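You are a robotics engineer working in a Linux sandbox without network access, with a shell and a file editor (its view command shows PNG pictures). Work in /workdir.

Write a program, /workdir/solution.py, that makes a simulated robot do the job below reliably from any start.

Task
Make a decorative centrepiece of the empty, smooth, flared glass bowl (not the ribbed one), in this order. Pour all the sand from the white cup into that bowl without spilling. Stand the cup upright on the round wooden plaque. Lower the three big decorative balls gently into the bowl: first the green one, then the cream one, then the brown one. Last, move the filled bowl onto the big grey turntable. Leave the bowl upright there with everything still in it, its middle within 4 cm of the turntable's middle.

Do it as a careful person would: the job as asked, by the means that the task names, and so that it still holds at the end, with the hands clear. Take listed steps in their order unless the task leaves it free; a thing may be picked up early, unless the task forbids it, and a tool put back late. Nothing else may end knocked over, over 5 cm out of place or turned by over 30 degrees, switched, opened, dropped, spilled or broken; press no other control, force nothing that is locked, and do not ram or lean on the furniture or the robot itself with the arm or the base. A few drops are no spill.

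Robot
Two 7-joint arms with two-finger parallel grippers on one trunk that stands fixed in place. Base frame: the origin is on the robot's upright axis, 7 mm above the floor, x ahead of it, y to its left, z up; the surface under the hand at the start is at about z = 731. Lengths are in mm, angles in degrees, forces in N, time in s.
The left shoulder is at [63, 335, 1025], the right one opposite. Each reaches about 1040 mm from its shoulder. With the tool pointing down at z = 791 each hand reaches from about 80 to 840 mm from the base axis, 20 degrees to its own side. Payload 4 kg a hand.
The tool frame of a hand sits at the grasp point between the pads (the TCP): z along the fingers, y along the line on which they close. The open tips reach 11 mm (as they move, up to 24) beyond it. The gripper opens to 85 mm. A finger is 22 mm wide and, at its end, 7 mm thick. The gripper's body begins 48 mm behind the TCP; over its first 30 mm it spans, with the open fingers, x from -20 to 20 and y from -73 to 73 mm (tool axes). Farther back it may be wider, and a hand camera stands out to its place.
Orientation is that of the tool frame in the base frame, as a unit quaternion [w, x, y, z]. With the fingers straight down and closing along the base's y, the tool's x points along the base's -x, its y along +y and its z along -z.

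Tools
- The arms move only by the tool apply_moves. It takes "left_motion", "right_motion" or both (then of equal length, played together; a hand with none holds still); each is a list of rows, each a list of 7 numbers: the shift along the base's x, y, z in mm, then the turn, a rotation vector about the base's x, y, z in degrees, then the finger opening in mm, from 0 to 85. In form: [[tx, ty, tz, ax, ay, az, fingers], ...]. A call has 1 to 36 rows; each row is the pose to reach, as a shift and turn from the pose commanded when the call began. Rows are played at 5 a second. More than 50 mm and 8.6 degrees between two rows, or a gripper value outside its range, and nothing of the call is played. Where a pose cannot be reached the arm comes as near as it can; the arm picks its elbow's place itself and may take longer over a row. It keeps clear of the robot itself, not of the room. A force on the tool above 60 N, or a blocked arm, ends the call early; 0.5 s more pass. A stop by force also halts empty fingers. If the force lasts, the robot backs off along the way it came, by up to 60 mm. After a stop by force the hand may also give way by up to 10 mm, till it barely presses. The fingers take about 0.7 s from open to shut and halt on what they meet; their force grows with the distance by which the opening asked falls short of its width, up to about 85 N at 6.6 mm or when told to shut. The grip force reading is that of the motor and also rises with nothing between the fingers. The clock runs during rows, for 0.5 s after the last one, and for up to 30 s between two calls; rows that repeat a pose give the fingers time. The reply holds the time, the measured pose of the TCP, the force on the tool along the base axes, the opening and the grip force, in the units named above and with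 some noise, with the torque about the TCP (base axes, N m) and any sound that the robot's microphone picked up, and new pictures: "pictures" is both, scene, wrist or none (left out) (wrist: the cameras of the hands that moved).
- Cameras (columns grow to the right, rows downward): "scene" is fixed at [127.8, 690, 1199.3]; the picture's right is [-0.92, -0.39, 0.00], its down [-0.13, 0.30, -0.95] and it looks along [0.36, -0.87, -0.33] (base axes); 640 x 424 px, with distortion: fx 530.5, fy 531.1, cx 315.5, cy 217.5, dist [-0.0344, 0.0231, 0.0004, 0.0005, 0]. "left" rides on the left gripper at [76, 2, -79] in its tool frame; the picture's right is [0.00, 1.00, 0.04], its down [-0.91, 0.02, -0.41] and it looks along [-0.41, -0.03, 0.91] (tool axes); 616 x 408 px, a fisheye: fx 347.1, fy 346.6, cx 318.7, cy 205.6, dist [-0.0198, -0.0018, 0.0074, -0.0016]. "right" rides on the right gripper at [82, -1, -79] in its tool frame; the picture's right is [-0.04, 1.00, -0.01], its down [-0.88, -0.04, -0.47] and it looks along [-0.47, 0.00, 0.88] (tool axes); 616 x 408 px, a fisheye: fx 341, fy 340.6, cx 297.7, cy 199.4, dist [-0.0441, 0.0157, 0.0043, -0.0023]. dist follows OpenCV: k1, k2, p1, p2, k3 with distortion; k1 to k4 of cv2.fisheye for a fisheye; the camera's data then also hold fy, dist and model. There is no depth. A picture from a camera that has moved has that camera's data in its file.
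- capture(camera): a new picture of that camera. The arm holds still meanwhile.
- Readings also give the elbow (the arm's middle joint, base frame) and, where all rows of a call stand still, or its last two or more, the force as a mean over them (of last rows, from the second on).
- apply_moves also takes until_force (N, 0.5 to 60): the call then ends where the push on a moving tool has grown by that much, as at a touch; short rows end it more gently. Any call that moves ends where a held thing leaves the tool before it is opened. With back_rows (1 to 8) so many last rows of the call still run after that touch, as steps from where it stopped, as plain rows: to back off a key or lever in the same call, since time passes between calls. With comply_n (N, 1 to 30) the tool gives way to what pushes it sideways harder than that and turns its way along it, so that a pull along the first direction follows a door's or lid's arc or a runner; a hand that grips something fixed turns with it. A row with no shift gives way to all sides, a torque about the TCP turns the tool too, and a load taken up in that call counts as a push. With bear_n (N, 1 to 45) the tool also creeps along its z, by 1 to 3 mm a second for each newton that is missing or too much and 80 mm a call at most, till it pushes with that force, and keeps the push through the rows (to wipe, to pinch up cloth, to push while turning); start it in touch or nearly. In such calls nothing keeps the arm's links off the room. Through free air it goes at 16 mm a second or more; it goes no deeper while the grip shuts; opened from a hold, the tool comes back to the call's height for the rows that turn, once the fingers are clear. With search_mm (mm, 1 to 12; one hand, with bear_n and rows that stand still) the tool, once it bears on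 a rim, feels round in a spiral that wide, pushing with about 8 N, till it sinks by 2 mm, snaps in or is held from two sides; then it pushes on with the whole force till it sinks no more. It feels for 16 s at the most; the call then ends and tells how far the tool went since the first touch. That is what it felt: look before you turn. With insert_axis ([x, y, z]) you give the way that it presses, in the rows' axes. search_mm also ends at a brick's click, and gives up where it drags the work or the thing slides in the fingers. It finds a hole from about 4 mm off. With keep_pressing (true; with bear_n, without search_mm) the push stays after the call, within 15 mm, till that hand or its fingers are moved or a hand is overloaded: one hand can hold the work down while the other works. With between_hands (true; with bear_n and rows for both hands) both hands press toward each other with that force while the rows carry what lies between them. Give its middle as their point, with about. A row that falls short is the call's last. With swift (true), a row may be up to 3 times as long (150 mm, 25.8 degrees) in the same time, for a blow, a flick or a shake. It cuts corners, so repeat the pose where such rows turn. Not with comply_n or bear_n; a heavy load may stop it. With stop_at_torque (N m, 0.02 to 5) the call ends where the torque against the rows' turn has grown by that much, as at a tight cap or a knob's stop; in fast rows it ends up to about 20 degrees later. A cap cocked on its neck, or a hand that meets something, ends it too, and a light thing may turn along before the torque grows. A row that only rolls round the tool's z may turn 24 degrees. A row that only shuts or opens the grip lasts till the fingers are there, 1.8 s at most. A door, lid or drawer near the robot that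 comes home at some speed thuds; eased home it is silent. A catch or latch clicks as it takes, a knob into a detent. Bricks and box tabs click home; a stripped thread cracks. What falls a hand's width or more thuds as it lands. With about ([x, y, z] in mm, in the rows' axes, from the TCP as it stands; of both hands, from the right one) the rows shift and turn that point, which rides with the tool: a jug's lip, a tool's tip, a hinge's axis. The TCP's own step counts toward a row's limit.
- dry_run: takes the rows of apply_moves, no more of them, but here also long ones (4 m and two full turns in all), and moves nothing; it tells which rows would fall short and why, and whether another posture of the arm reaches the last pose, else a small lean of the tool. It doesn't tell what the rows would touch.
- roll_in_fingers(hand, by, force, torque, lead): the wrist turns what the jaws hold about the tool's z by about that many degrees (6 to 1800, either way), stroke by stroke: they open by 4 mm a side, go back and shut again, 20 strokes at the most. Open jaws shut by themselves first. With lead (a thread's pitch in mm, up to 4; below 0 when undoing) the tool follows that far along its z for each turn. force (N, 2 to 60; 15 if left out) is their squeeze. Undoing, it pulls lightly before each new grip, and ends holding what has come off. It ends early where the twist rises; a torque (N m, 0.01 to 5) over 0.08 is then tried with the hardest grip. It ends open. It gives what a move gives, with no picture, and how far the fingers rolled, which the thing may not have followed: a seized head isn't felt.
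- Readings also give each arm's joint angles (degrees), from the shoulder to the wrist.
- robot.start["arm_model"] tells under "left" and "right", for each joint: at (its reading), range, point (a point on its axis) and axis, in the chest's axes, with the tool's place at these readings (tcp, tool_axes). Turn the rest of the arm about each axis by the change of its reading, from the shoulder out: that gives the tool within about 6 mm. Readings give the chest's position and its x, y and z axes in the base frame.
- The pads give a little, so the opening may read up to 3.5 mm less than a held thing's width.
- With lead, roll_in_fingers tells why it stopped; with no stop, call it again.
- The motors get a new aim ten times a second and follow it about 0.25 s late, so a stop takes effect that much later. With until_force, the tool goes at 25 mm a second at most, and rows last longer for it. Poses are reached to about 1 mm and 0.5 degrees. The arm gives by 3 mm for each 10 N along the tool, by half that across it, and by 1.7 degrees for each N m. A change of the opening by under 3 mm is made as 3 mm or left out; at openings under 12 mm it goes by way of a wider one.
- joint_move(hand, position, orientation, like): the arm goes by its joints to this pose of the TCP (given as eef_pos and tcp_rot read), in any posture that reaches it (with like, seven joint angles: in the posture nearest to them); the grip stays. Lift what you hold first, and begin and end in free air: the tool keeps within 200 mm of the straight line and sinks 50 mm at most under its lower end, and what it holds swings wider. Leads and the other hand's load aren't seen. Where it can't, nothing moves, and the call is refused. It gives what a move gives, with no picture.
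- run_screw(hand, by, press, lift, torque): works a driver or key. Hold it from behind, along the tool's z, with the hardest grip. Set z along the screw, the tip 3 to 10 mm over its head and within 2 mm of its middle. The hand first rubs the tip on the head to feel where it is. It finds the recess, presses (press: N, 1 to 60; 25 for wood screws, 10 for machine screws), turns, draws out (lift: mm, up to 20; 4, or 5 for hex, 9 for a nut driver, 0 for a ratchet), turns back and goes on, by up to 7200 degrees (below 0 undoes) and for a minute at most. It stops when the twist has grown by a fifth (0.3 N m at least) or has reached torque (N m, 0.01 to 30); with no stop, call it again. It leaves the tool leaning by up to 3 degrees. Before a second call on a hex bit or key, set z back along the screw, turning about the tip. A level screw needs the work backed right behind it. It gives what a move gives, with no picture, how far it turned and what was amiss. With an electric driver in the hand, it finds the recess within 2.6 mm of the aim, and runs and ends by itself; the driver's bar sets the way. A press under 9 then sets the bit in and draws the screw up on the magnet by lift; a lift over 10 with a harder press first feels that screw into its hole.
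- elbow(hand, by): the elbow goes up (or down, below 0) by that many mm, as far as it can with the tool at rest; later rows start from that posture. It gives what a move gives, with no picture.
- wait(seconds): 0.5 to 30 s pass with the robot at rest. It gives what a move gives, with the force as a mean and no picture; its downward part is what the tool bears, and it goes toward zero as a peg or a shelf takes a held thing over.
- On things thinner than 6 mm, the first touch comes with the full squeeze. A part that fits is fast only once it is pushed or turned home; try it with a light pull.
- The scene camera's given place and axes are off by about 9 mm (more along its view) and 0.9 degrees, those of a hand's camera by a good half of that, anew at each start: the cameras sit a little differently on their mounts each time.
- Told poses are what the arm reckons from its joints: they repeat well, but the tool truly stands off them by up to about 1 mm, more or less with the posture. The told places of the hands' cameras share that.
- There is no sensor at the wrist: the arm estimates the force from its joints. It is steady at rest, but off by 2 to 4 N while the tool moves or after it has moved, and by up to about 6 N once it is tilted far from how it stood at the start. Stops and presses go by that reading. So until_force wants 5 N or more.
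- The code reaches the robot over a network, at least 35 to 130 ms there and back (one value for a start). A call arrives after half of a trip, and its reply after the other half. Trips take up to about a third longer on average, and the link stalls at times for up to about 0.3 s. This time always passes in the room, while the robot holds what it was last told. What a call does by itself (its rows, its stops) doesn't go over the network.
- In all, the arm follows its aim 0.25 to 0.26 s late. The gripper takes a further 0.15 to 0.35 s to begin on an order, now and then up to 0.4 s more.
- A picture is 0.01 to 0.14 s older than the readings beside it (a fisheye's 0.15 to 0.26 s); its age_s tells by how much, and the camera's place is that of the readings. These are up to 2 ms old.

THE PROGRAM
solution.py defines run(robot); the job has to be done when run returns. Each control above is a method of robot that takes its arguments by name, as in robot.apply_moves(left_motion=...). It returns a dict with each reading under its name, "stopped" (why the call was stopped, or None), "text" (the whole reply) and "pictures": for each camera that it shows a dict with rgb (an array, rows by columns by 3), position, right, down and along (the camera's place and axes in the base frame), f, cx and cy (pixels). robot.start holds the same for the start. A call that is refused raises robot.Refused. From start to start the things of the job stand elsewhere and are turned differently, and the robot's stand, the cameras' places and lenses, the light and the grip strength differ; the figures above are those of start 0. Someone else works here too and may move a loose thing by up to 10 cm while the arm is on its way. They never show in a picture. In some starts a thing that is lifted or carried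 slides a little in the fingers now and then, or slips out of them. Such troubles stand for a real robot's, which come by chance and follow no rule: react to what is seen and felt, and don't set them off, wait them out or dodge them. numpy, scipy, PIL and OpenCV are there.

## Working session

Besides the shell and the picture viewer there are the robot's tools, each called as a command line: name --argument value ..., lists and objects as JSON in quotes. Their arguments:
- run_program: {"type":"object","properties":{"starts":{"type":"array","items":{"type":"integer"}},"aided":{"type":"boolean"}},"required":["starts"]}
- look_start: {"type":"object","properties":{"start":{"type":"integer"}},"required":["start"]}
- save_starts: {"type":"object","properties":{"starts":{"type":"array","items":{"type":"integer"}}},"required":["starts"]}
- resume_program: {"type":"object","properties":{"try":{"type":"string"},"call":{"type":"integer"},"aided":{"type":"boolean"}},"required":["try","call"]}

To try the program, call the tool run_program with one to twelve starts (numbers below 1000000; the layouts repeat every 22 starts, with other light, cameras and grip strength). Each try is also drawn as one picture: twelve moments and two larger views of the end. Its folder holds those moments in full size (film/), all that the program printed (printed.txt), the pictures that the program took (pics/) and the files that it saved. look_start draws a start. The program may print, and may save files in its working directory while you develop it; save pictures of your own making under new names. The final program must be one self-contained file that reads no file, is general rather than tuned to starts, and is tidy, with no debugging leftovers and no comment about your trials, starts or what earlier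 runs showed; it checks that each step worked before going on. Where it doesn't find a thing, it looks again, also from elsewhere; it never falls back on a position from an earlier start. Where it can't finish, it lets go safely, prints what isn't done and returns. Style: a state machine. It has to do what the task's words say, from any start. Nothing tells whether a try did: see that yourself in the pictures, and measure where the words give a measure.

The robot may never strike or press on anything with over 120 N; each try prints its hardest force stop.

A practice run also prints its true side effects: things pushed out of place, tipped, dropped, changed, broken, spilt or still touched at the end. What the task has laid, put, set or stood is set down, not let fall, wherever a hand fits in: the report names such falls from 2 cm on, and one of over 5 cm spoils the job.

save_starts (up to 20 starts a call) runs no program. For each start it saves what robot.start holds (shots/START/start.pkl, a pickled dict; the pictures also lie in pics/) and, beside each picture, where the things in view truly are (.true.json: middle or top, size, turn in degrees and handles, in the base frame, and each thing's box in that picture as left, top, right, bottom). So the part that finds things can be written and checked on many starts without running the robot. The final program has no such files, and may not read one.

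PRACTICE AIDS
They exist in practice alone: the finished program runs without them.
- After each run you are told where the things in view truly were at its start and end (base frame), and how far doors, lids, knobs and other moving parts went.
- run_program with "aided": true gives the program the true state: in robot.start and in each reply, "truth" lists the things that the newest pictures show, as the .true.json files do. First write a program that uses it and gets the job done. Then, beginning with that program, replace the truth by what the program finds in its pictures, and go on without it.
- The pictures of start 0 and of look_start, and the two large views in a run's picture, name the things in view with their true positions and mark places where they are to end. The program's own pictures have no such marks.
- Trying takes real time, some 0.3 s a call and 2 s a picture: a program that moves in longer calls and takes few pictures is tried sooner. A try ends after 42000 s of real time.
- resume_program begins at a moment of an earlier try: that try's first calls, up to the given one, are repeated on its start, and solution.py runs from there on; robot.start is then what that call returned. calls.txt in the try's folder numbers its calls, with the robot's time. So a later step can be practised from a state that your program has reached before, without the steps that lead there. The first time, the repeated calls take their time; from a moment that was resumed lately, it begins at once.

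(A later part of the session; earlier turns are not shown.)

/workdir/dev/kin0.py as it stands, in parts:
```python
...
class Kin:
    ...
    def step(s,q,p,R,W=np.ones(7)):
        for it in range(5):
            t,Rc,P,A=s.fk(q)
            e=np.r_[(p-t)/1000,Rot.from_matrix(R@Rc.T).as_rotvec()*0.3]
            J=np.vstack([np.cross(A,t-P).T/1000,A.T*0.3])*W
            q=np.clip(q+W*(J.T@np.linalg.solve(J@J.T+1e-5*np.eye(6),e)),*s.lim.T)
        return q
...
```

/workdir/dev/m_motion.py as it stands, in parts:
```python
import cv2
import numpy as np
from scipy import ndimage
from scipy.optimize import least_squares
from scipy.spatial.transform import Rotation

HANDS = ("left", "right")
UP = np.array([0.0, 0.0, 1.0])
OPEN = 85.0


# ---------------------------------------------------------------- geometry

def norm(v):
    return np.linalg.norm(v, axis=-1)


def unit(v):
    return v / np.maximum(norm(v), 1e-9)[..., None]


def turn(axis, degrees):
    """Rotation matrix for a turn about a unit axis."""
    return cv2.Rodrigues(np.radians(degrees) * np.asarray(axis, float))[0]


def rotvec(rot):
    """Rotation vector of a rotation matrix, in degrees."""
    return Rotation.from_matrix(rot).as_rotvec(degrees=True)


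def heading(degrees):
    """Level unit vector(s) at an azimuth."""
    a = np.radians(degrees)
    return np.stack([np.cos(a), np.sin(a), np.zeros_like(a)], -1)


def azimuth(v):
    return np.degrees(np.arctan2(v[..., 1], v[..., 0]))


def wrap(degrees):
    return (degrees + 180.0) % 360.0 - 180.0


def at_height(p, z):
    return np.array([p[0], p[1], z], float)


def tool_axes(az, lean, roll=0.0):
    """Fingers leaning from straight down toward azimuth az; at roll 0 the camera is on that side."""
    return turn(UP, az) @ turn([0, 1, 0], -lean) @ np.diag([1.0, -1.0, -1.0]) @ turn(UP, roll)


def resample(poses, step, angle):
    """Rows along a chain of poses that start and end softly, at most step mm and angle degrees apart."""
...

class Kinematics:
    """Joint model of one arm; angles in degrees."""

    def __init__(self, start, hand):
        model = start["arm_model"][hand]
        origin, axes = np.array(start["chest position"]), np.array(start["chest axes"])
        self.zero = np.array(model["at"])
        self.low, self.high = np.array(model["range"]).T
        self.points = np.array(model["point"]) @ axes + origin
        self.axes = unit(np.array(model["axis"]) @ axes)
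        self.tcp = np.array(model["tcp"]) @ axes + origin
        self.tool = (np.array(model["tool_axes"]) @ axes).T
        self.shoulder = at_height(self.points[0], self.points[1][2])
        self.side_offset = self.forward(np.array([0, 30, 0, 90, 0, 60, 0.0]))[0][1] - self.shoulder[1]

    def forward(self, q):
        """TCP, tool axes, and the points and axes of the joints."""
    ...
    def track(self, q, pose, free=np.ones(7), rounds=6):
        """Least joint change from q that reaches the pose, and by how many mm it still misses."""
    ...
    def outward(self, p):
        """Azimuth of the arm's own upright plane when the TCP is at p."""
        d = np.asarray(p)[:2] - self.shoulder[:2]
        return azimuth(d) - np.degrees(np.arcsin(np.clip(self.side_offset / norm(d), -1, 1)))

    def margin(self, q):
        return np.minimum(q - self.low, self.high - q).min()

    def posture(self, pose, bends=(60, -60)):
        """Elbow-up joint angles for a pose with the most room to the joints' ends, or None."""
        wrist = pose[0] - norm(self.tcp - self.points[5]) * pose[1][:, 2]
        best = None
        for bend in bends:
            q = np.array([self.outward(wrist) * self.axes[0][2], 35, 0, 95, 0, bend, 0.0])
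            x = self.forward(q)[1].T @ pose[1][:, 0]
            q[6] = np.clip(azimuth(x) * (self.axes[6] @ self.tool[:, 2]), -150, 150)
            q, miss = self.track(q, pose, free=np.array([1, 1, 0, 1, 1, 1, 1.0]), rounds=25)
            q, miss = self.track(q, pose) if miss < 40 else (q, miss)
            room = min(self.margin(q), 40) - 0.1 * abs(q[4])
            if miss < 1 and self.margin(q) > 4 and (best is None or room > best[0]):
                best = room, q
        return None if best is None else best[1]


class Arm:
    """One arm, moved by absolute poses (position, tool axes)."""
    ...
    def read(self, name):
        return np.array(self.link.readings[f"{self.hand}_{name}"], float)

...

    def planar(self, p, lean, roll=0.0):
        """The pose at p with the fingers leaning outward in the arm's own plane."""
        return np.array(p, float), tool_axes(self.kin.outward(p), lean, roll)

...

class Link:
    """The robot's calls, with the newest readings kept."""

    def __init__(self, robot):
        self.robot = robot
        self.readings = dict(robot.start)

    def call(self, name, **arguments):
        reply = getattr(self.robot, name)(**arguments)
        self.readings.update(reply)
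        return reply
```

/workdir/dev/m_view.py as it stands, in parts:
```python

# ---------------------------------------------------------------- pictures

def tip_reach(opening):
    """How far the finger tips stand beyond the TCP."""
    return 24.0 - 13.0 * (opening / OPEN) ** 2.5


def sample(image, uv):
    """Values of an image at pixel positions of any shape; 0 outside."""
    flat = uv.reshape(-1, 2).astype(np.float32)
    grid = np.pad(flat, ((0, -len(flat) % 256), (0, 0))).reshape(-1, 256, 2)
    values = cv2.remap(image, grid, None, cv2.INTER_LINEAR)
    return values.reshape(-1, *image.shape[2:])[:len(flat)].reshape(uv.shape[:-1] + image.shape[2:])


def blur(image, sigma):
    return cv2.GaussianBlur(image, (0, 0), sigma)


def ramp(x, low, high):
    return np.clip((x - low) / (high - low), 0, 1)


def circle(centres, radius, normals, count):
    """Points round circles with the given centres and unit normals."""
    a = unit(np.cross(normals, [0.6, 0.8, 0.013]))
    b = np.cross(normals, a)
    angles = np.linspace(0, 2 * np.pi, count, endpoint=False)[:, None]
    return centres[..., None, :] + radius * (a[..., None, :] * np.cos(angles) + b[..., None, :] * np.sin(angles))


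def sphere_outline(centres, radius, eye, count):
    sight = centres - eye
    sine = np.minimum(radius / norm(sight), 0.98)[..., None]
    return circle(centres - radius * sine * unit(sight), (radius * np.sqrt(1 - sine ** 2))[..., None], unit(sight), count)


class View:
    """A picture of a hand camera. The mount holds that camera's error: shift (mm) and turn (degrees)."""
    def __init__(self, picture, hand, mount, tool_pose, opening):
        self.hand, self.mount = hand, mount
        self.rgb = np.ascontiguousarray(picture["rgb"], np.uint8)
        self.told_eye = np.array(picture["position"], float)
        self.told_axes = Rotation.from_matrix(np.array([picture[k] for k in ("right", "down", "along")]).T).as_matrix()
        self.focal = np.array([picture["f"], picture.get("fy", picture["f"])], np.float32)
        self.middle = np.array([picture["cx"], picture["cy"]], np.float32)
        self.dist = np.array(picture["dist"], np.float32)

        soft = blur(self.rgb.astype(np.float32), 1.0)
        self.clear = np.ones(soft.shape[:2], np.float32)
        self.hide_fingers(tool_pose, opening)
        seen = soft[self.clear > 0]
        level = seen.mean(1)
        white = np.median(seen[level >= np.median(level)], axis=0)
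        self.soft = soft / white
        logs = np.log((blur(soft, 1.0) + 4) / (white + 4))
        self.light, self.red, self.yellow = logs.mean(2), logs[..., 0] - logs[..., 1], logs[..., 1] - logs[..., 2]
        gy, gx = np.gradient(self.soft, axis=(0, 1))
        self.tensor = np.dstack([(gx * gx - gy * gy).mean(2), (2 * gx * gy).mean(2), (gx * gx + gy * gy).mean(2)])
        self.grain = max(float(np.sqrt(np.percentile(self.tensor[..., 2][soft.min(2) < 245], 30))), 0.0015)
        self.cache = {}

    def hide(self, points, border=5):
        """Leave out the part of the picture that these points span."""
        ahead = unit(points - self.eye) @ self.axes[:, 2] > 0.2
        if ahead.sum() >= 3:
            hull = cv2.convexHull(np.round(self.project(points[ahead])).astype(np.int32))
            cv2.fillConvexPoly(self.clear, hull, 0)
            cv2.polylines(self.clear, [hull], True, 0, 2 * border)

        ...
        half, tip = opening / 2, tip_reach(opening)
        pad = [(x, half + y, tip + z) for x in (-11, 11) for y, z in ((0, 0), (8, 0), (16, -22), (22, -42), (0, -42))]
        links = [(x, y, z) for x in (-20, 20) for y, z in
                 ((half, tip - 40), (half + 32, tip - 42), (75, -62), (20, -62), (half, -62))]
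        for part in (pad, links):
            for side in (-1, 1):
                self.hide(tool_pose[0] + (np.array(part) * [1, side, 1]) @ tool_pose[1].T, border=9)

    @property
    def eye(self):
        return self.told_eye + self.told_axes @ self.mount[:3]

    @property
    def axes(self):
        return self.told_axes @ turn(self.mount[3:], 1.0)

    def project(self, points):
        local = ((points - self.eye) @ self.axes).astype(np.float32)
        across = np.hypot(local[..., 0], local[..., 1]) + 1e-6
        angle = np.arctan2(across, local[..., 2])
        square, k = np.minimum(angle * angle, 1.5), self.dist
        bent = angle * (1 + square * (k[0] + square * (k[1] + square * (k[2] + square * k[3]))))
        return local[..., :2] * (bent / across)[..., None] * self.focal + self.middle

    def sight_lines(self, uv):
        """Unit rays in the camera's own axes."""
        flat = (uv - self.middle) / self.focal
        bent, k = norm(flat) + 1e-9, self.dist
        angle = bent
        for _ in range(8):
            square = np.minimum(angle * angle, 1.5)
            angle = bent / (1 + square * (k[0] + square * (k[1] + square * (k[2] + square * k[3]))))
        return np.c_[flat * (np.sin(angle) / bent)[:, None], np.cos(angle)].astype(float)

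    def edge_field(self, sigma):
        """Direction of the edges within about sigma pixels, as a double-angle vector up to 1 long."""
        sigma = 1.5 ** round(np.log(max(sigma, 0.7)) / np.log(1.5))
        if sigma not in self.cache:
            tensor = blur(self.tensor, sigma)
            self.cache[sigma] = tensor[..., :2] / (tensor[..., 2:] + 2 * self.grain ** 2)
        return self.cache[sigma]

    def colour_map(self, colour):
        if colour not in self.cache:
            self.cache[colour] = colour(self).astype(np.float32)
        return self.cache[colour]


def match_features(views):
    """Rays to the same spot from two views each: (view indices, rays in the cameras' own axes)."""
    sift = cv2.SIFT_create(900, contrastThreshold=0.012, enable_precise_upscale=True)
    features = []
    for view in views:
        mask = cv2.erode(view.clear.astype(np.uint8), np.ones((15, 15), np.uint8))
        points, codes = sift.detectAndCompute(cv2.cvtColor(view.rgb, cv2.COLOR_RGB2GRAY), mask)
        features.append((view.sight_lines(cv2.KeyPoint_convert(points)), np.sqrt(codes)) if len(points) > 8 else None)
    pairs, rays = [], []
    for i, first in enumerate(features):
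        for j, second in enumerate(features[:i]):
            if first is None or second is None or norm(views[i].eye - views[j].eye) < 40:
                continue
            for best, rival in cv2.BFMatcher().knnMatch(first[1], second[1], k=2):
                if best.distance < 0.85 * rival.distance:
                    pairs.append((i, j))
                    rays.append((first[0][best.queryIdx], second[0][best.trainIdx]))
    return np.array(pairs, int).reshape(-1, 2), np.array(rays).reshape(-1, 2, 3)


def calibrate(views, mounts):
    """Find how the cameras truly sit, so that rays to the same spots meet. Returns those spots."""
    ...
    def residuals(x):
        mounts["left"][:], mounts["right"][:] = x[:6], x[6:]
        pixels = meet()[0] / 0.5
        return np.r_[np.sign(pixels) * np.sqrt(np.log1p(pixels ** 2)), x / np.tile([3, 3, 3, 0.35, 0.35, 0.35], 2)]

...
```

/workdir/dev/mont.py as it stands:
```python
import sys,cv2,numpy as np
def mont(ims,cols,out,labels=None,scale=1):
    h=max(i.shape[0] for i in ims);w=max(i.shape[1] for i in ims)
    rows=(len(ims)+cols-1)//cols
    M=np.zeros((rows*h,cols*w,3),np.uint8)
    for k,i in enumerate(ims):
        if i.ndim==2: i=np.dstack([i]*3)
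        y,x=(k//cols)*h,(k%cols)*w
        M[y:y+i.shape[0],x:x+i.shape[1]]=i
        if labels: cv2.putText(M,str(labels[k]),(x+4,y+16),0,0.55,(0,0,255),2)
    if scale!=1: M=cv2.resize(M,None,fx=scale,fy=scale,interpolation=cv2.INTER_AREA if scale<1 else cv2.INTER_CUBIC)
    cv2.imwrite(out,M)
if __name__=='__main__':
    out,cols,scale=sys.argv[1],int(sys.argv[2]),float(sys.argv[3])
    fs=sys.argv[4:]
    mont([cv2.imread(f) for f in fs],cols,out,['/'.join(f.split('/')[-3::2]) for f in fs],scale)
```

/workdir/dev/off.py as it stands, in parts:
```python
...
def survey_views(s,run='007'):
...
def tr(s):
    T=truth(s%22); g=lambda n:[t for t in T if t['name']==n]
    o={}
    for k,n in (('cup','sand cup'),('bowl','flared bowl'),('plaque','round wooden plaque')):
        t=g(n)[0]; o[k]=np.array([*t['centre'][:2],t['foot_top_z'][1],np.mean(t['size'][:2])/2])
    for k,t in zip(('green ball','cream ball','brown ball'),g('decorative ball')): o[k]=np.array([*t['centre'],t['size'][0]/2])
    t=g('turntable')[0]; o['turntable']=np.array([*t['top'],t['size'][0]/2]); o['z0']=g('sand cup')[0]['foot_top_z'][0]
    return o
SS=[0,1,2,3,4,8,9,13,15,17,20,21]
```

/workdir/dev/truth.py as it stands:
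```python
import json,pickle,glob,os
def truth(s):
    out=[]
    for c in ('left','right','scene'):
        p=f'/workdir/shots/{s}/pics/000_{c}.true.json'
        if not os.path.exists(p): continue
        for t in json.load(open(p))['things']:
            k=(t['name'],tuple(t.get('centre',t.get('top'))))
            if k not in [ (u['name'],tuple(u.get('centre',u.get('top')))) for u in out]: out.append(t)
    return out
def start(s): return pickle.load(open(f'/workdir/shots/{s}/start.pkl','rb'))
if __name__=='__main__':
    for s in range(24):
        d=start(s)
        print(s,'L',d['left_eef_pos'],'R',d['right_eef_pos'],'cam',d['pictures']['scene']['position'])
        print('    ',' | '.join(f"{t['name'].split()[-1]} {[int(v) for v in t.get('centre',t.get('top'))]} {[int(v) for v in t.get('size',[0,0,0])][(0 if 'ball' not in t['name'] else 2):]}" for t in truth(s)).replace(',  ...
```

```bash
cd /workdir && sed -i 's/x \/ np.tile(\[3, 3, 3, 0.35, 0.35, 0.35\], 2)/x \/ np.tile([6, 6, 11, 0.45, 0.45, 0.45], 2)/' dev/m_view.py && cat > dev/m_things.py <<'EOF'


# ---------------------------------------------------------------- things

def green(v):
    return ramp(v.yellow, 0.1, 0.22) * ramp(v.red, 0.04, -0.03)


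def brown(v):
    return ramp(v.red, 0.14, 0.24) * ramp(v.yellow, 0.05, 0.15)


def cream(v):
    return ramp(v.yellow, -0.04, 0.06) * ramp(v.yellow, 0.26, 0.18) * ramp(np.abs(v.red - 0.02), 0.12, 0.07)


def wood(v):
    return ramp(v.yellow + v.red, 0.07, 0.16) * ramp(v.red, 0.27, 0.2) * ramp(v.red, -0.04, 0.0)


def sand(v):
    return ramp(v.yellow, 0.07, 0.16) * ramp(v.light, -0.25, -0.5) * ramp(np.abs(v.red - 0.11), 0.17, 0.12)


def grey(v):
    return ramp(np.hypot(v.red, v.yellow), 0.14, 0.08) * ramp(v.light, -0.8, -0.5)


def black(v):
    return ramp(v.light, -0.55, -0.85) * ramp(np.hypot(v.red, v.yellow), 0.22, 0.12)


class Thing:
    """A round thing, known by a level circle (its rim or top edge) or, for a ball, by its sphere.

    Nominal sizes are in mm; height is that of the circle or the ball's middle over what it stands on.
    """

    def __init__(self, name, radius, height, colour=None, ball=False, colour_depth=0.0, dark_line=False):
        self.name, self.colour, self.ball, self.dark_line = name, colour, ball, dark_line
        self.nominal_radius, self.nominal_height = radius, height
        self.radius, self.height, self.colour_depth = radius, height, colour_depth
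        self.centre = None

    def rescale(self, scale):
        self.radius, self.height = scale * self.nominal_radius, scale * self.nominal_height

    def outline(self, view, centres, radius, count, axis=UP):
        """Pixels of the outline for each candidate centre."""
        if self.ball:
            return view.project(sphere_outline(centres, radius, view.eye, count))
        return view.project(circle(centres, radius, axis, count))

    def evidence(self, views, centres, radius, slack, axis=UP):
        """For each candidate centre, a score up to 1 from outline edges (within slack mm) and colour."""
        edges, colours = np.zeros((2, len(centres))), np.zeros((2, len(centres)))
        for view in views:
            uv = self.outline(view, centres, radius, 28 if len(centres) > 500 else 72, axis)
            along = unit(np.roll(uv, -1, 1) - np.roll(uv, 1, 1))
            field = sample(view.edge_field(slack * view.focal[0] / norm(centres - view.eye).min()), uv)
            agree = field[..., 0] * (along[..., 1] ** 2 - along[..., 0] ** 2) - field[..., 1] * 2 * along.prod(-1)
            clear = sample(view.clear, uv)
            edges += (agree * clear).mean(1), clear.mean(1)
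            if self.colour:
                sight = unit(view.eye - centres)
                drift = self.colour_depth * radius * norm(sight[:, :2]) / np.maximum(sight[:, 2], 0.1)
                inner = centres + unit(sight * [1, 1, 0]) * np.minimum(drift, 0.55 * radius)[:, None]
                uv = self.outline(view, inner, (0.3 if self.colour_depth else 0.7) * radius, 10, axis)
                clear = sample(view.clear, uv) * ramp(drift, 1.1 * radius, 0.7 * radius)[:, None]
                colours += (sample(view.colour_map(self.colour), uv) * clear).mean(1), clear.mean(1)
        doubt = 0.1 * len(views)
        score = np.maximum(edges[0], 0) / np.maximum(edges[1] + doubt, 0.55)
        if self.colour:
            score *= 0.15 + 0.85 * (colours[0] + 0.1) / (colours[1] + 0.15)
        return score

    def edge_points(self, view, shape, reach, axis=UP):
        """Picture edges within reach mm of the outline: (pixels, their normals, weights)."""
        uv = self.outline(view, shape[:3], shape[3], 90, axis).astype(float)
        along = unit(np.roll(uv, -1, 0) - np.roll(uv, 1, 0))
        normal = along[:, ::-1] * [1, -1]
        reach = max(2.0, reach * view.focal[0] / norm(shape[:3] - view.eye))
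        offsets = np.arange(-np.ceil(reach) - 3, np.ceil(reach) + 3.1, 0.5)
        grid = uv[:, None] + normal[:, None] * offsets[:, None]
        profile = np.mean([sample(view.soft, grid + k * along[:, None]) for k in (-1.5, 0, 1.5)], axis=0)
        if self.dark_line:
            level = profile.mean(2)
            strength = np.maximum(level[:, :-10] + level[:, 10:] - 2 * level[:, 5:-5], 0) / 5
            offsets = offsets[5:-5]
        else:
            strength = np.sqrt((np.gradient(profile, 0.5, axis=1) ** 2).mean(2))[:, 5:-5]
            offsets = offsets[5:-5]
        inner = strength[:, 1:-1]
        peaks = (inner > strength[:, :-2]) & (inner >= strength[:, 2:])
        merit = peaks * np.sqrt(inner) * np.exp(-(offsets[1:-1] / reach) ** 2)
        i, k = np.arange(len(uv)), merit.argmax(1) + 1
        left, top, right = strength[i, k - 1], strength[i, k], strength[i, k + 1]
        offset = offsets[k] + np.clip(0.25 * (right - left) / np.maximum(2 * top - left - right, 1e-9), -0.5, 0.5)
        weight = ramp(top / view.grain, 1.5, 4.0) * (merit.max(1) > 0) * (sample(view.clear, grid).min(1) > 0.99)
        return uv + normal * offset[:, None], normal, weight

    def misfit(self, view, shape, points, axis=UP):
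        """Robust distances of edge points from the outline."""
        uv, normal, weight = points
        pixels = np.sum((self.outline(view, shape[:3], shape[3], len(uv), axis) - uv) * normal, 1)
        pixels /= np.hypot(0.6, 0.5 * view.focal[0] / norm(shape[:3] - view.eye))
        return weight * np.sign(pixels) * np.sqrt(np.log1p(pixels ** 2))

    def fit(self, views, centre, radius, free=(0.05, 0.05), reaches=(6, 3, 2)):
        """Centre and radius that fit the edges best; free tells by how many mm height and radius may give."""
        first = np.r_[centre, radius]
        shape, give = first, np.r_[30, 30, free]
        for reach in reaches:
            points = [(v, self.edge_points(v, shape, reach)) for v in views]
            points = [(v, p) for v, p in points if p[2].any()]

            def residuals(x):
                return np.concatenate([(x - first) / give] + [self.misfit(v, x, p) for v, p in points])

            shape = descend(residuals, shape, np.full(4, 0.05))
        return shape[:3], shape[3]

    def find(self, views, area, heights, free=(0.05, 0.05), taken=()):
        """The best place in an area (x from, x to, y from, y to): (score, centre, radius)."""
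        pitch = 8.0 if len(views) > 3 else 4.0
        grid = np.stack(np.meshgrid(np.arange(*area[:2], pitch), np.arange(*area[2:], pitch), heights), -1)
        grid = grid.reshape(-1, 3)
        score = self.evidence(views, grid, self.radius, 0.3 * pitch)
        for other in taken:
            score[norm(grid[:, :2] - other.centre[:2]) < other.radius] = 0
        best = 0.0, grid[0], self.radius
        for _ in range(4):
            guess = grid[score.argmax()]
            if score.max() <= 0.5 * best[0]:
                break
            score[norm(grid - guess) < 14] = 0
            centre, radius = self.fit(views, guess, self.radius, free)
            value = self.evidence(views, centre[None], radius, 0.8)[0]
            if value > best[0] and abs(radius / self.radius - 1) < 0.15:
                best = value, centre, radius
        return best


def descend(residuals, x, steps, rounds=5):
    """Gauss-Newton steps with numerical slopes."""
    for _ in range(rounds):
        now = residuals(x)
        slopes = np.array([(residuals(x + step) - now) / step.sum() for step in np.diag(steps)]).T
        change = np.linalg.lstsq(slopes, -now, rcond=None)[0]
        while np.sum(residuals(x + change) ** 2) > now @ now and np.abs(change / steps).max() > 0.3:
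            change /= 2
        x = x + change
        if np.abs(change / steps).max() < 0.6:
            break
    return x


def around(p, reach):
    return p[0] - reach, p[0] + reach + 1, p[1] - reach, p[1] + reach + 1
EOF
cat > dev/t2.py <<'EOF'
from off import *
AREA=(200,950,-650,700)
for s in (SS if len(sys.argv)<2 else map(int,sys.argv[1:])):
    t=time.time();V,m=survey_views(s);P=calibrate(V,m);T=tr(s)
    z=P[(P[:,2]>600)&(P[:,2]<900),2];zz=np.arange(600,900.);z0=zz[np.exp(-((z[:,None]-zz)/6)**2/2).sum(0).argmax()]
    TH=[Thing('green ball',33,33,green,True),Thing('brown ball',33,33,brown,True),Thing('plaque',58.5,12,wood),Thing('cup',36.5,83,sand,colour_depth=1.5),Thing('cream ball',33,33,cream,True),Thing('turntable',107,26,grey),Thing('ribbed',104,84,dark_line=True),Thing('bowl',86.5,90,dark_line=True)]
    sc,c,r=TH[0].find(V,AREA,z0+33+np.arange(-40,21,12),(30,5)); z0=c[2]-r; k=r/33
    print(s,'z0',round(z0-T['z0'],1),end=' ')
    done=[]
    for th in TH:
        th.rescale(k); sc,c,r=th.find(V,AREA,[z0+th.height],(5,5),taken=done); th.centre=c; done.append(th)
        s2=th.find(V,AREA,[z0+th.height],(5,5),taken=done)[0]
        print('|',th.name[:5],f'{sc:.2f}/{s2:.2f}',' '.join(f'{e:.1f}' for e in np.r_[c,r]-T.get(th.name,[*c[:2],z0+th.height,th.radius])),end=' ')
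    print(round(time.time()-t))
EOF
cd dev && OMP_NUM_THREADS=1 python3 t2.py
```

```text
0 z0 0.0 | green 0.76/0.13 0.4 -0.2 -0.1 -0.1 | brown 0.80/0.21 -0.0 0.1 0.2 -0.3 | plaqu 0.73/0.29 0.8 0.4 -8.5 0.8 | cup 0.53/0.22 0.5 -0.2 1.3 -1.0 | cream 0.34/0.23 0.1 -0.4 1.6 -0.3 | turnt 0.34/0.33 -2.4 14.7 2.8 3.7 | ribbe 0.56/0.32 0.0 0.0 1.5 0.3 | bowl 0.60/0.20 0.7 0.4 0.7 -1.0 26
1 z0 -0.2 | green 0.80/0.13 0.2 -0.3 -0.5 -0.3 | brown 0.82/0.20 0.3 -0.3 -0.3 -0.3 | plaqu 0.76/0.44 1.4 -0.9 -5.1 -0.2 | cup 0.63/0.17 0.6 -0.3 1.2 -0.8 | cream 0.51/0.26 0.7 -0.5 0.2 -0.5 | turnt 0.73/0.28 0.7 -0.6 -3.8 9.5 | ribbe 0.60/0.30 0.0 0.0 2.2 0.5 | bowl 0.69/0.23 0.8 0.4 0.4 -0.4 26
2 z0 -1.4 | green 0.78/0.13 0.8 1.6 -1.5 -0.1 | brown 0.83/0.29 1.0 1.3 -1.5 -0.4 | plaqu 0.69/0.30 0.6 0.8 -6.5 -0.3 | cup 0.58/0.19 1.5 0.7 0.3 -0.6 | cream 0.43/0.37 0.6 0.4 -0.1 -0.2 | turnt 0.56/0.30 -0.3 1.3 -4.1 8.3 | ribbe 0.61/0.32 0.0 0.0 1.4 0.2 | bowl 0.73/0.23 1.3 0.9 -0.0 -0.7 27
3 z0 -2.0 | green 0.76/0.13 -1.0 -1.7 -2.4 -0.3 | brown 0.83/0.32 0.0 -0.9 -2.9 -0.3 | plaqu 0.75/0.22 0.0 -1.9 -8.1 -0.4 | cup 0.31/0.23 -2.3 -1.1 -3.0 -1.0 | cream 0.52/0.19 -0.5 -1.6 -1.8 -0.3 | turnt 0.66/0.22 -0.8 -0.5 -6.0 9.3 | ribbe 0.53/0.29 0.0 0.0 -0.1 0.1 | bowl 0.64/0.22 -0.1 -0.9 -2.9 -0.8 26
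4 z0 -1.0 | green 0.76/0.13 -0.4 0.0 -1.5 -0.5 | brown 0.85/0.29 -0.2 -0.3 -1.5 -0.5 | plaqu 0.72/0.32 0.5 -0.2 -7.0 -0.2 | cup 0.49/0.25 0.8 1.1 -0.9 -0.4 | cream 0.53/0.20 -0.4 0.2 -1.0 -0.4 | turnt 0.73/0.20 0.1 0.4 -4.4 9.3 | ribbe 0.56/0.27 0.0 0.0 1.2 0.6 | bowl 0.66/0.21 0.0 0.5 -1.9 -0.9 25
8 z0 1.4 | green 0.81/0.13 0.1 -0.6 1.0 -0.4 | brown 0.81/0.29 -0.4 -0.1 1.3 -0.7 | plaqu 0.70/0.19 0.1 2.2 -3.2 -0.2 | cup 0.72/0.18 0.3 -0.5 1.7 -0.5 | cream 0.46/0.29 -0.4 0.2 1.4 -0.5 | turnt 0.74/0.36 -1.9 0.5 -3.2 9.1 | ribbe 0.61/0.29 0.0 0.0 1.5 0.7 | bowl 0.67/0.20 -0.8 -0.7 0.6 -1.0 25
9 z0 -0.7 | green 0.81/0.13 0.6 -0.2 -0.7 -0.5 | brown 0.84/0.33 -0.1 -0.1 -0.1 -0.6 | plaqu 0.75/0.21 0.1 -0.1 -4.4 -0.0 | cup 0.59/0.16 0.5 0.2 1.4 -0.7 | cream 0.48/0.32 0.1 -0.0 0.6 -0.5 | turnt 0.78/0.34 -0.9 -0.1 -3.1 8.5 | ribbe 0.58/0.29 0.0 0.0 2.1 0.3 | bowl 0.58/0.21 -0.2 0.4 -0.4 -0.8 26
13 z0 1.6 | green 0.76/0.13 -0.0 -0.5 1.1 -0.4 | brown 0.79/0.26 -0.4 -0.4 1.3 -0.4 | plaqu 0.77/0.24 -0.2 -0.1 -3.2 -0.4 | cup 0.64/0.21 1.2 -0.0 2.1 -0.9 | cream 0.52/0.25 0.0 -0.1 1.1 -0.4 | turnt 0.76/0.36 -1.1 -0.3 0.7 8.7 | ribbe 0.57/0.27 0.0 0.0 1.6 0.6 | bowl 0.67/0.27 0.3 0.0 2.5 -0.9 25
15 z0 -0.9 | green 0.77/0.13 -0.2 -0.0 -0.3 -0.4 | brown 0.85/0.35 0.6 0.4 -0.3 -0.6 | plaqu 0.75/0.24 1.1 -0.8 -4.8 -0.3 | cup 0.56/0.24 0.4 0.9 -0.2 -1.2 | cream 0.51/0.20 0.8 -0.1 1.0 -0.5 | turnt 0.68/0.29 0.1 0.0 -3.3 7.7 | ribbe 0.63/0.32 0.0 0.0 0.5 0.4 | bowl 0.64/0.22 0.9 -0.4 -1.0 -1.4 25
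17 z0 0.8 | green 0.84/0.13 0.4 0.4 -0.0 -0.3 | brown 0.84/0.24 0.0 0.3 0.0 -0.4 | plaqu 0.76/0.36 1.0 0.3 -7.3 1.0 | cup 0.56/0.16 0.6 0.1 0.8 -1.3 | cream 0.26/0.24 163.4 699.9 -8.1 2.5 | turnt 0.74/0.40 -0.5 0.4 -1.7 8.0 | ribbe 0.55/0.28 0.0 0.0 2.4 1.0 | bowl 0.64/0.20 0.4 0.5 1.2 -0.9 24
20 z0 -1.4 | green 0.79/0.13 0.1 -0.5 -0.8 -0.4 | brown 0.79/0.29 -0.7 -0.7 -0.2 -0.5 | plaqu 0.69/0.24 0.0 -0.3 -4.5 -0.3 | cup 0.74/0.17 0.1 -0.1 -0.7 -1.1 | cream 0.48/0.23 0.2 0.0 -0.7 -0.3 | turnt 0.72/0.29 -1.3 -1.2 -4.2 8.7 | ribbe 0.57/0.35 0.0 0.0 1.1 0.6 | bowl 0.60/0.24 0.5 -0.1 -1.0 -0.6 25
21 z0 -1.5 | green 0.81/0.20 -0.1 0.3 -1.1 -0.1 | brown 0.80/0.26 -0.4 0.2 -0.3 -0.3 | plaqu 0.70/0.34 -4.7 5.1 -0.4 -1.5 | cup 0.57/0.23 0.6 0.7 -1.2 -0.7 | cream 0.39/0.26 -1.0 -0.2 -0.9 0.8 | turnt 0.63/0.40 -0.8 1.8 -3.6 8.1 | ribbe 0.57/0.29 0.0 0.0 1.2 0.4 | bowl 0.61/0.22 -0.0 0.1 -0.1 -0.7 25
```

```bash
cd /workdir && cat > dev/t3.py <<'EOF'
from off import *
AREA=(200,950,-650,700)
for s in (SS if len(sys.argv)<2 else map(int,sys.argv[1:])):
    V,m=survey_views(s);P=calibrate(V,m);T=tr(s);z0=T['z0'];k=T['green ball'][3]/33
    done=[]
    for n in ('green ball','brown ball','cup','plaque'):
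        t=Thing(n,T[n][3]+15,0);t.centre=T[n][:3];done.append(t)
    print(s,end=' ')
    for i in range(4):
        th=Thing('cream ball',33,33,cream,True);th.rescale(k)
        sc,c,r=th.find(V,AREA,[z0+th.height],(0.3,0.3),taken=done); th.centre=c; done.append(th)
        A=[]
        for v in V:
            a,b=th.outline(v,c,r*.7,16),th.outline(v,c,r*1.3,16)
            if sample(v.clear,b).min()>.9: A.append([sample(q,a).mean()-sample(q,b).mean() for q in (v.light,v.red,v.yellow)])
        A=np.mean(A,0) if A else np.zeros(3)
        print('|','*' if norm(c-T['cream ball'][:3])<6 else ' ',f'{sc:.2f} l{A[0]:.2f} r{A[1]:.3f} y{A[2]:.3f}',c[:2].round(),end=' ')
    print()
EOF
cd dev && OMP_NUM_THREADS=1 python3 t3.py
```

```text
0 | * 0.33 l0.02 r0.014 y0.053 [397. -10.] |   0.21 l0.10 r0.003 y0.022 [ 855. -306.] |   0.20 l0.09 r0.016 y0.004 [ 746. -496.] |   0.21 l-0.43 r0.001 y0.005 [ 817. -485.] 
1 | * 0.51 l0.13 r0.005 y0.047 [484.  -4.] |   0.24 l-0.48 r-0.002 y0.009 [ 878. -557.] |   0.20 l-0.02 r0.005 y0.028 [ 926. -369.] |   0.17 l0.10 r0.003 y0.020 [ 925. -412.] 
2 | * 0.43 l0.06 r0.014 y0.050 [460. -91.] |   0.37 l-0.47 r0.005 y0.014 [ 814. -599.] |   0.20 l0.04 r0.028 y0.002 [ 736. -604.] |   0.17 l0.00 r0.000 y0.000 [635. 677.] 
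3 | * 0.53 l0.06 r0.033 y0.067 [415.  79.] |   0.19 l-0.52 r-0.015 y-0.003 [ 899. -461.] |   0.19 l0.01 r0.010 y0.030 [ 925. -267.] |   0.18 l0.12 r0.015 y0.011 [ 817. -472.] 
4 | * 0.54 l0.16 r-0.009 y0.053 [421. 115.] |   0.20 l0.01 r0.002 y0.014 [ 648. -236.] |   0.20 l0.04 r0.012 y0.009 [ 903. -305.] |   0.20 l-0.43 r0.009 y-0.001 [ 880. -503.] 
8 | * 0.46 l0.07 r0.005 y0.057 [368.  64.] |   0.30 l-0.59 r0.009 y0.019 [ 818. -589.] |   0.23 l0.06 r0.004 y0.015 [ 873. -385.] |   0.19 l-0.06 r0.000 y0.009 [ 621. -330.] 
9 | * 0.48 l0.11 r0.015 y0.038 [486. 122.] |   0.35 l-0.42 r0.008 y0.019 [ 825. -513.] |   0.19 l0.03 r-0.003 y0.026 [ 891. -351.] |   0.18 l-0.10 r0.002 y0.004 [ 940. -639.] 
13 | * 0.51 l0.22 r0.020 y0.033 [406. 199.] |   0.24 l0.07 r0.006 y0.030 [ 893. -262.] |   0.22 l-0.44 r0.002 y-0.002 [ 858. -445.] |   0.20 l0.01 r0.032 y0.012 [ 777. -461.] 
15 | * 0.51 l0.08 r0.012 y0.050 [482.  40.] |   0.22 l-0.36 r0.008 y-0.004 [ 896. -431.] |   0.21 l0.07 r0.019 y0.007 [ 825. -439.] |   0.20 l0.08 r-0.006 y0.008 [ 936. -257.] 
17 |   0.23 l-0.04 r0.008 y0.054 [521. 669.] |   0.22 l-0.07 r0.021 y0.061 [602. 663.] |   0.24 l-0.03 r0.012 y0.048 [570. 666.] |   0.19 l-0.15 r0.016 y0.054 [649. 662.] 
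20 | * 0.48 l0.10 r0.024 y0.049 [431.  83.] |   0.21 l0.09 r0.011 y0.005 [ 706. -528.] |   0.19 l0.15 r0.005 y0.014 [ 830. -347.] |   0.18 l-0.43 r0.008 y-0.012 [ 777. -528.] 
21 | * 0.39 l-0.05 r0.012 y0.054 [390.  58.] |   0.26 l-0.42 r0.013 y0.009 [ 784. -500.] |   0.23 l0.10 r0.006 y0.021 [ 836. -330.] |   0.22 l-0.10 r0.003 y0.003 [ 916. -604.] 
```

```bash
cd /workdir && python3 - <<'EOF'
import re
s=open('dev/m_view.py').read()
s=s.replace("        self.light, self.red, self.yellow = logs.mean(2), logs[..., 0] - logs[..., 1], logs[..., 1] - logs[..., 2]\n",
"        self.tones = np.dstack([logs.mean(2), logs[..., 0] - logs[..., 1], logs[..., 1] - logs[..., 2]])\n")
a=s.index("    def colour_map");b=s.index("def match_features")
s=s[:a]+'''    def tone(self, uv):
        return Tone(*np.moveaxis(sample(self.tones, uv), -1, 0))


'''+s[b:]
s=s.replace('''def tip_reach(opening):
    """How far the finger tips stand beyond the TCP."""
    return 24.0 - 13.0 * (opening / OPEN) ** 2.5
''','''Tone = namedtuple("Tone", "light red yellow")  # logarithmic, against the white of the table
''')
open('dev/m_view.py','w').write(s)

s=open('dev/m_things.py').read()
a=s.index("def green");b=s.index("class Thing")
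s=s[:a]+'''# Each colour test takes the tones inside and outside an outline and gives 0 to 1.

def green(t, _):
    return ramp(t.yellow, 0.1, 0.22) * ramp(t.red, 0.04, -0.03)


def brown(t, _):
    return ramp(t.red, 0.14, 0.24) * ramp(t.yellow, 0.05, 0.15)


def cream(t, outside):
    pale = ramp(t.yellow, 0.28, 0.2) * ramp(np.abs(t.red - 0.02), 0.14, 0.08) * ramp(t.light - outside.light, -0.6, -0.3)
    warmer = ramp(t.yellow - outside.yellow, -0.005, 0.035) * ramp(t.light - outside.light + 3 * t.yellow, -0.3, -0.1)
    return pale * np.maximum(warmer, 0.5 * ramp(outside.yellow - t.yellow, 0.08, 0.15))


def wood(t, _):
    return ramp(t.yellow + t.red, 0.07, 0.16) * ramp(t.red, 0.27, 0.2) * ramp(t.red, -0.04, 0.0)


def sand(t, _):
    return ramp(t.yellow, 0.07, 0.16) * ramp(t.light, -0.25, -0.5) * ramp(np.abs(t.red - 0.11), 0.17, 0.12)


def grey(t, _):
    return ramp(np.hypot(t.red, t.yellow), 0.18, 0.1) * ramp(t.light, -1.0, -0.7)


def black(t, _):
    return ramp(t.light, -0.45, -0.75) * ramp(np.hypot(t.red, t.yellow), 0.22, 0.12)


'''+s[b:]
a=s.index("                uv = self.outline(view, inner");b=s.index("        doubt =")
s=s[:a]+'''                inside = self.outline(view, inner, (0.3 if self.colour_depth else 0.7) * radius, 12, axis)
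                outside = self.outline(view, centres, 1.25 * radius, 12, axis)
                clear = sample(view.clear, inside) * ramp(drift, 1.1 * radius, 0.7 * radius)[:, None]
                colours += (self.colour(view.tone(inside), view.tone(outside)) * clear).mean(1), clear.mean(1)
'''+s[b:]
s=s.replace("score *= 0.15 + 0.85 * (colours[0] + 0.1) / (colours[1] + 0.15)","score *= 0.1 + 0.9 * (colours[0] + 0.05) / (colours[1] + 0.1)")
a=s.index("    def find(");b=s.index("def descend")
s=s[:a]+'''    def find(self, views, area, heights, free=(0.05, 0.05), taken=()):
        """Likely places in an area (x from, x to, y from, y to), the best first."""
        pitch = 8.0 if area[3] - area[2] > 500 else 4.0
        grid = np.stack(np.meshgrid(np.arange(*area[:2], pitch), np.arange(*area[2:], pitch), heights), -1)
        grid = grid.reshape(-1, 3)
        score = self.evidence(views, grid, self.radius, 0.3 * pitch)
        for other in taken:
            score[norm(grid[:, :2] - other.centre[:2]) < other.radius] = -1
        finds = []
        while len(finds) < 4 and not any(score.max() < 0.4 * f.score for f in finds):
            guess = grid[score.argmax()]
            score[norm(grid - guess) < 2 * pitch + 6] = -1
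            centre, radius = self.fit(views, guess, self.radius, free)
            plausible = abs(radius / self.radius - 1) < 0.15
            finds.append(Find(plausible * self.evidence(views, centre[None], radius, 0.8)[0], centre, radius))
        return sorted(finds, key=lambda f: -f.score)

    def fit_held(self, view, centre, axis):
        """Score, centre and axis of the thing in the hand, sought near where it should be."""
        steps = np.arange(-24, 25, 3.0)
        grid = centre + np.stack(np.meshgrid(steps, steps, steps), -1).reshape(-1, 3)
        score = self.evidence([view], grid, self.radius, 1.2, axis) * (1 - norm(grid - centre) / 150)

        def parts(x):
            return np.r_[x[:3], self.radius], turn([x[3], x[4], 0], 1.0) @ axis

        x = np.r_[grid[score.argmax()], 0, 0]
        for reach in (5, 3, 2, 1.5):
            points = self.edge_points(view, parts(x)[0], reach, parts(x)[1])

            def residuals(y):
                return np.r_[(y[:3] - centre) / 8, y[3:] / 4, self.misfit(view, parts(y)[0], points, parts(y)[1])]

            x = descend(residuals, x, np.full(5, 0.05))
        return self.evidence([view], x[None, :3], self.radius, 0.8, parts(x)[1])[0], x[:3], parts(x)[1]

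    def distance(self, points):
        """Distance of points from the thing, taken as a sphere or an upright cylinder."""
        if self.ball:
            return norm(points - self.centre) - self.radius
        gaps = np.stack([norm(points[..., :2] - self.centre[:2]) - self.radius - 1,
                         points[..., 2] - self.centre[2] - 2], -1)
        return norm(np.maximum(gaps, 0)) + np.minimum(gaps.max(-1), 0)


'''+s[b:]
s=s.replace('''    def rescale(self''','''    @property
    def scale(self):
        return self.radius / self.nominal_radius

    def rescale(self''')
s=s.replace("class Thing:",'Find = namedtuple("Find", "score centre radius")\n\n\nclass Thing:')
s+='''

def find_cans(views, area, table, scale):
    """Tall spray cans, known by a black shoulder and head in all views."""
    grid = np.stack(np.meshgrid(np.arange(*area[:2], 5.0), np.arange(*area[2:], 5.0), [table]), -1).reshape(-1, 3)
    head = scale * np.r_[circle(175 * UP, 22, UP, 8), [190 * UP, 205 * UP, 215 * UP]]
    dark, seen = 0.0, 1.0
    for view in views:
        uv = view.project(grid[:, None] + head)
        clear = sample(view.clear, uv)
        dark, seen = dark + (black(view.tone(uv), None) * clear).mean(1), seen + clear.mean(1)
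    score, cans = dark / seen, []
    while score.max() > 0.5:
        can = Thing("spray can", 36, 222)
        can.rescale(scale)
        can.centre = grid[score.argmax()] + can.height * UP
        score[norm(grid[:, :2] - can.centre[:2]) < 70] = 0
        cans.append(can)
    return cans


def bowl_wall(bowl):
    """The inner wall's profile: radii, and heights in the base frame."""
    rise = np.linspace(0, 1, 46)
    radii = np.interp(rise, [0, 0.28, 0.55, 0.79, 1], [32, 44, 55, 68, 85.5]) * bowl.scale
    return radii, bowl.centre[2] - (1 - rise) * bowl.height


def wall_distance(bowl, points):
    radii, heights = bowl_wall(bowl)
    across = norm(points[..., :2] - bowl.centre[:2])[..., None]
    distance = np.hypot(across - radii, points[..., 2:] - heights).min(-1)
    outside = (points[..., 2] < heights[-1]) & (across[..., 0] > np.interp(points[..., 2], heights, radii))
    return np.where(outside & (across[..., 0] < radii[-1]), -distance, distance)


def resting_place(bowl, radius, others, direction):
    """The lowest place for a ball on that side of the bowl, against the wall and the other balls."""
    radii, heights = bowl_wall(bowl)
    offsets = np.arange(10, 0.75 * bowl.radius)
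    places = bowl.centre + offsets[:, None] * heading(direction)
    room = radius ** 2 - (radii - offsets[:, None]) ** 2
    places[:, 2] = np.where(room > 0, heights + np.sqrt(np.abs(room)), heights[0]).max(1)
    for other in others:
        room = (radius + other.radius) ** 2 - norm(places[:, :2] - other.centre[:2]) ** 2
        places[:, 2] = np.maximum(places[:, 2], np.where(room > 0, other.centre[2] + np.sqrt(np.abs(room)), 0))
    return places[places[:, 2].argmin()]
'''
open('dev/m_things.py','w').write(s)

s=open('dev/m_motion.py').read()
s=s.replace("import cv2\n",'''"""Make a centrepiece: pour the sand into the flared bowl, stand the cup on the plaque, lower the
green, cream and brown balls into the bowl, and move the bowl onto the turntable.

The hand cameras calibrate themselves in a survey, and every thing is found by fitting its round
outline. The left arm does the work; the right one watches what a held cup hides. Each motion is
rehearsed on a model of the arm first. The job runs as a state machine (see Job).
"""
import itertools
from collections import Counter, namedtuple
from enum import Enum, auto

import cv2
''').replace("from scipy import ndimage\n","")
s=s.replace('''OPEN = 85.0
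''','''OPEN = 85.0


class Trouble(Exception):
    """A step did not work as planned."""
''')
s=s.replace('''class Kinematics:''','''def tip_reach(opening):
    """How far the finger tips stand beyond the TCP."""
    return 24.0 - 13.0 * (opening / OPEN) ** 2.5


def hand_spheres(opening):
    """The hand as spheres (x, y, z, radius) in the tool frame."""
    half, tip = opening / 2, tip_reach(opening)
    side = [(x, half + 3.5, tip - 4, 4.5) for x in (-7, 0, 7)] + [(x, half + 6, tip - 16, 7) for x in (-5, 5)]
    side += [(0, half + 11, tip - 33, 13), (0, half + 16, tip - 55, 18), (0, 25 + 0.6 * half, -70, 22),
             (55, 25, -155, 27)]
    middle = [(0, 0, -88, 40), (0, 0, -130, 46), (85, 0, -92, 30), (55, 0, -112, 20), (-48, 0, -122, 27)]
    return np.vstack([side, np.array(side) * [1, -1, 1, 1], middle])


def carried(spheres, pose):
    """Spheres of the tool frame in the base frame."""
    return np.c_[pose[0] + spheres[:, :3] @ pose[1].T, spheres[:, 3]]


def shifted(pose, up=0.0, back=0.0):
    """The pose raised, and drawn back along the fingers."""
    return pose[0] + up * UP - back * pose[1][:, 2], pose[1]


class Kinematics:''')
s=s.replace("        self.side_offset = self.forward(np.array([0, 30, 0, 90, 0, 60, 0.0]))[0][1] - self.shoulder[1]\n","")
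s=s.replace('''        d = np.asarray(p)[:2] - self.shoulder[:2]
        return azimuth(d) - np.degrees(np.arcsin(np.clip(self.side_offset / norm(d), -1, 1)))
''','''        return azimuth(np.asarray(p)[:2] - self.shoulder[:2])

    def spheres(self, q, tool):
        """The arm's links and the given spheres of its tool frame, in the base frame."""
        tcp, rot, points, _ = self.forward(q)
        chain = points[1], points[3], points[5], points[6]
        links = np.vstack([np.linspace(a, b, 7)[:-1] for a, b in zip(chain, chain[1:])])
        radii = np.repeat([62, 52, 60, 48], [8, 4, 1, 5])
        return np.vstack([np.c_[links, radii], carried(tool, (tcp, rot))])
''')
a=s.index("    def planar(");b=s.index("class Link")
s=s[:a]+'''    @property
    def joints(self):
        return self.read("joint angles")

    def planar(self, p, lean, roll=0.0):
        """The pose at p with the fingers leaning outward in the arm's own plane."""
        return np.array(p, float), tool_axes(self.kin.outward(p), lean, roll)

    def aimed(self, eye, target, roll):
        """A pose with the camera at eye, looking past the fingers at the target."""
        rot = self.planar(eye, 15, roll)[1]
        swing = Rotation.align_vectors([unit(target - eye)], [rot @ unit(np.array([-0.33, 0, 0.94]))])[0]
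        rot = swing.as_matrix() @ rot
        return eye - rot @ [79, 0, -79], rot

    def rows(self, poses):
        p, rot = self.pose
        return [[*map(float, q - p), *map(float, rotvec(r @ rot.T)), self.fingers] for q, r in poses]

    def move(self, *poses, step=45.0, angle=7.5, touch=None):
        """Go through the poses in straight lines. With touch (N), stop at that push and return True."""
        options = {"until_force": touch} if touch else {}
        rest = list(poses)
        while rest:
            path = resample([self.pose, *rest], step, angle)
            count = 22 if len(path) > 36 or (len(path) > 24 and angle > 4.5) else len(path)
            rest = path[count:]
            if rest:
                path = resample([self.pose, *path[:count]], step, angle)
            stopped = self.link.call("apply_moves", **{f"{self.hand}_motion": self.rows(path)}, **options)["stopped"]
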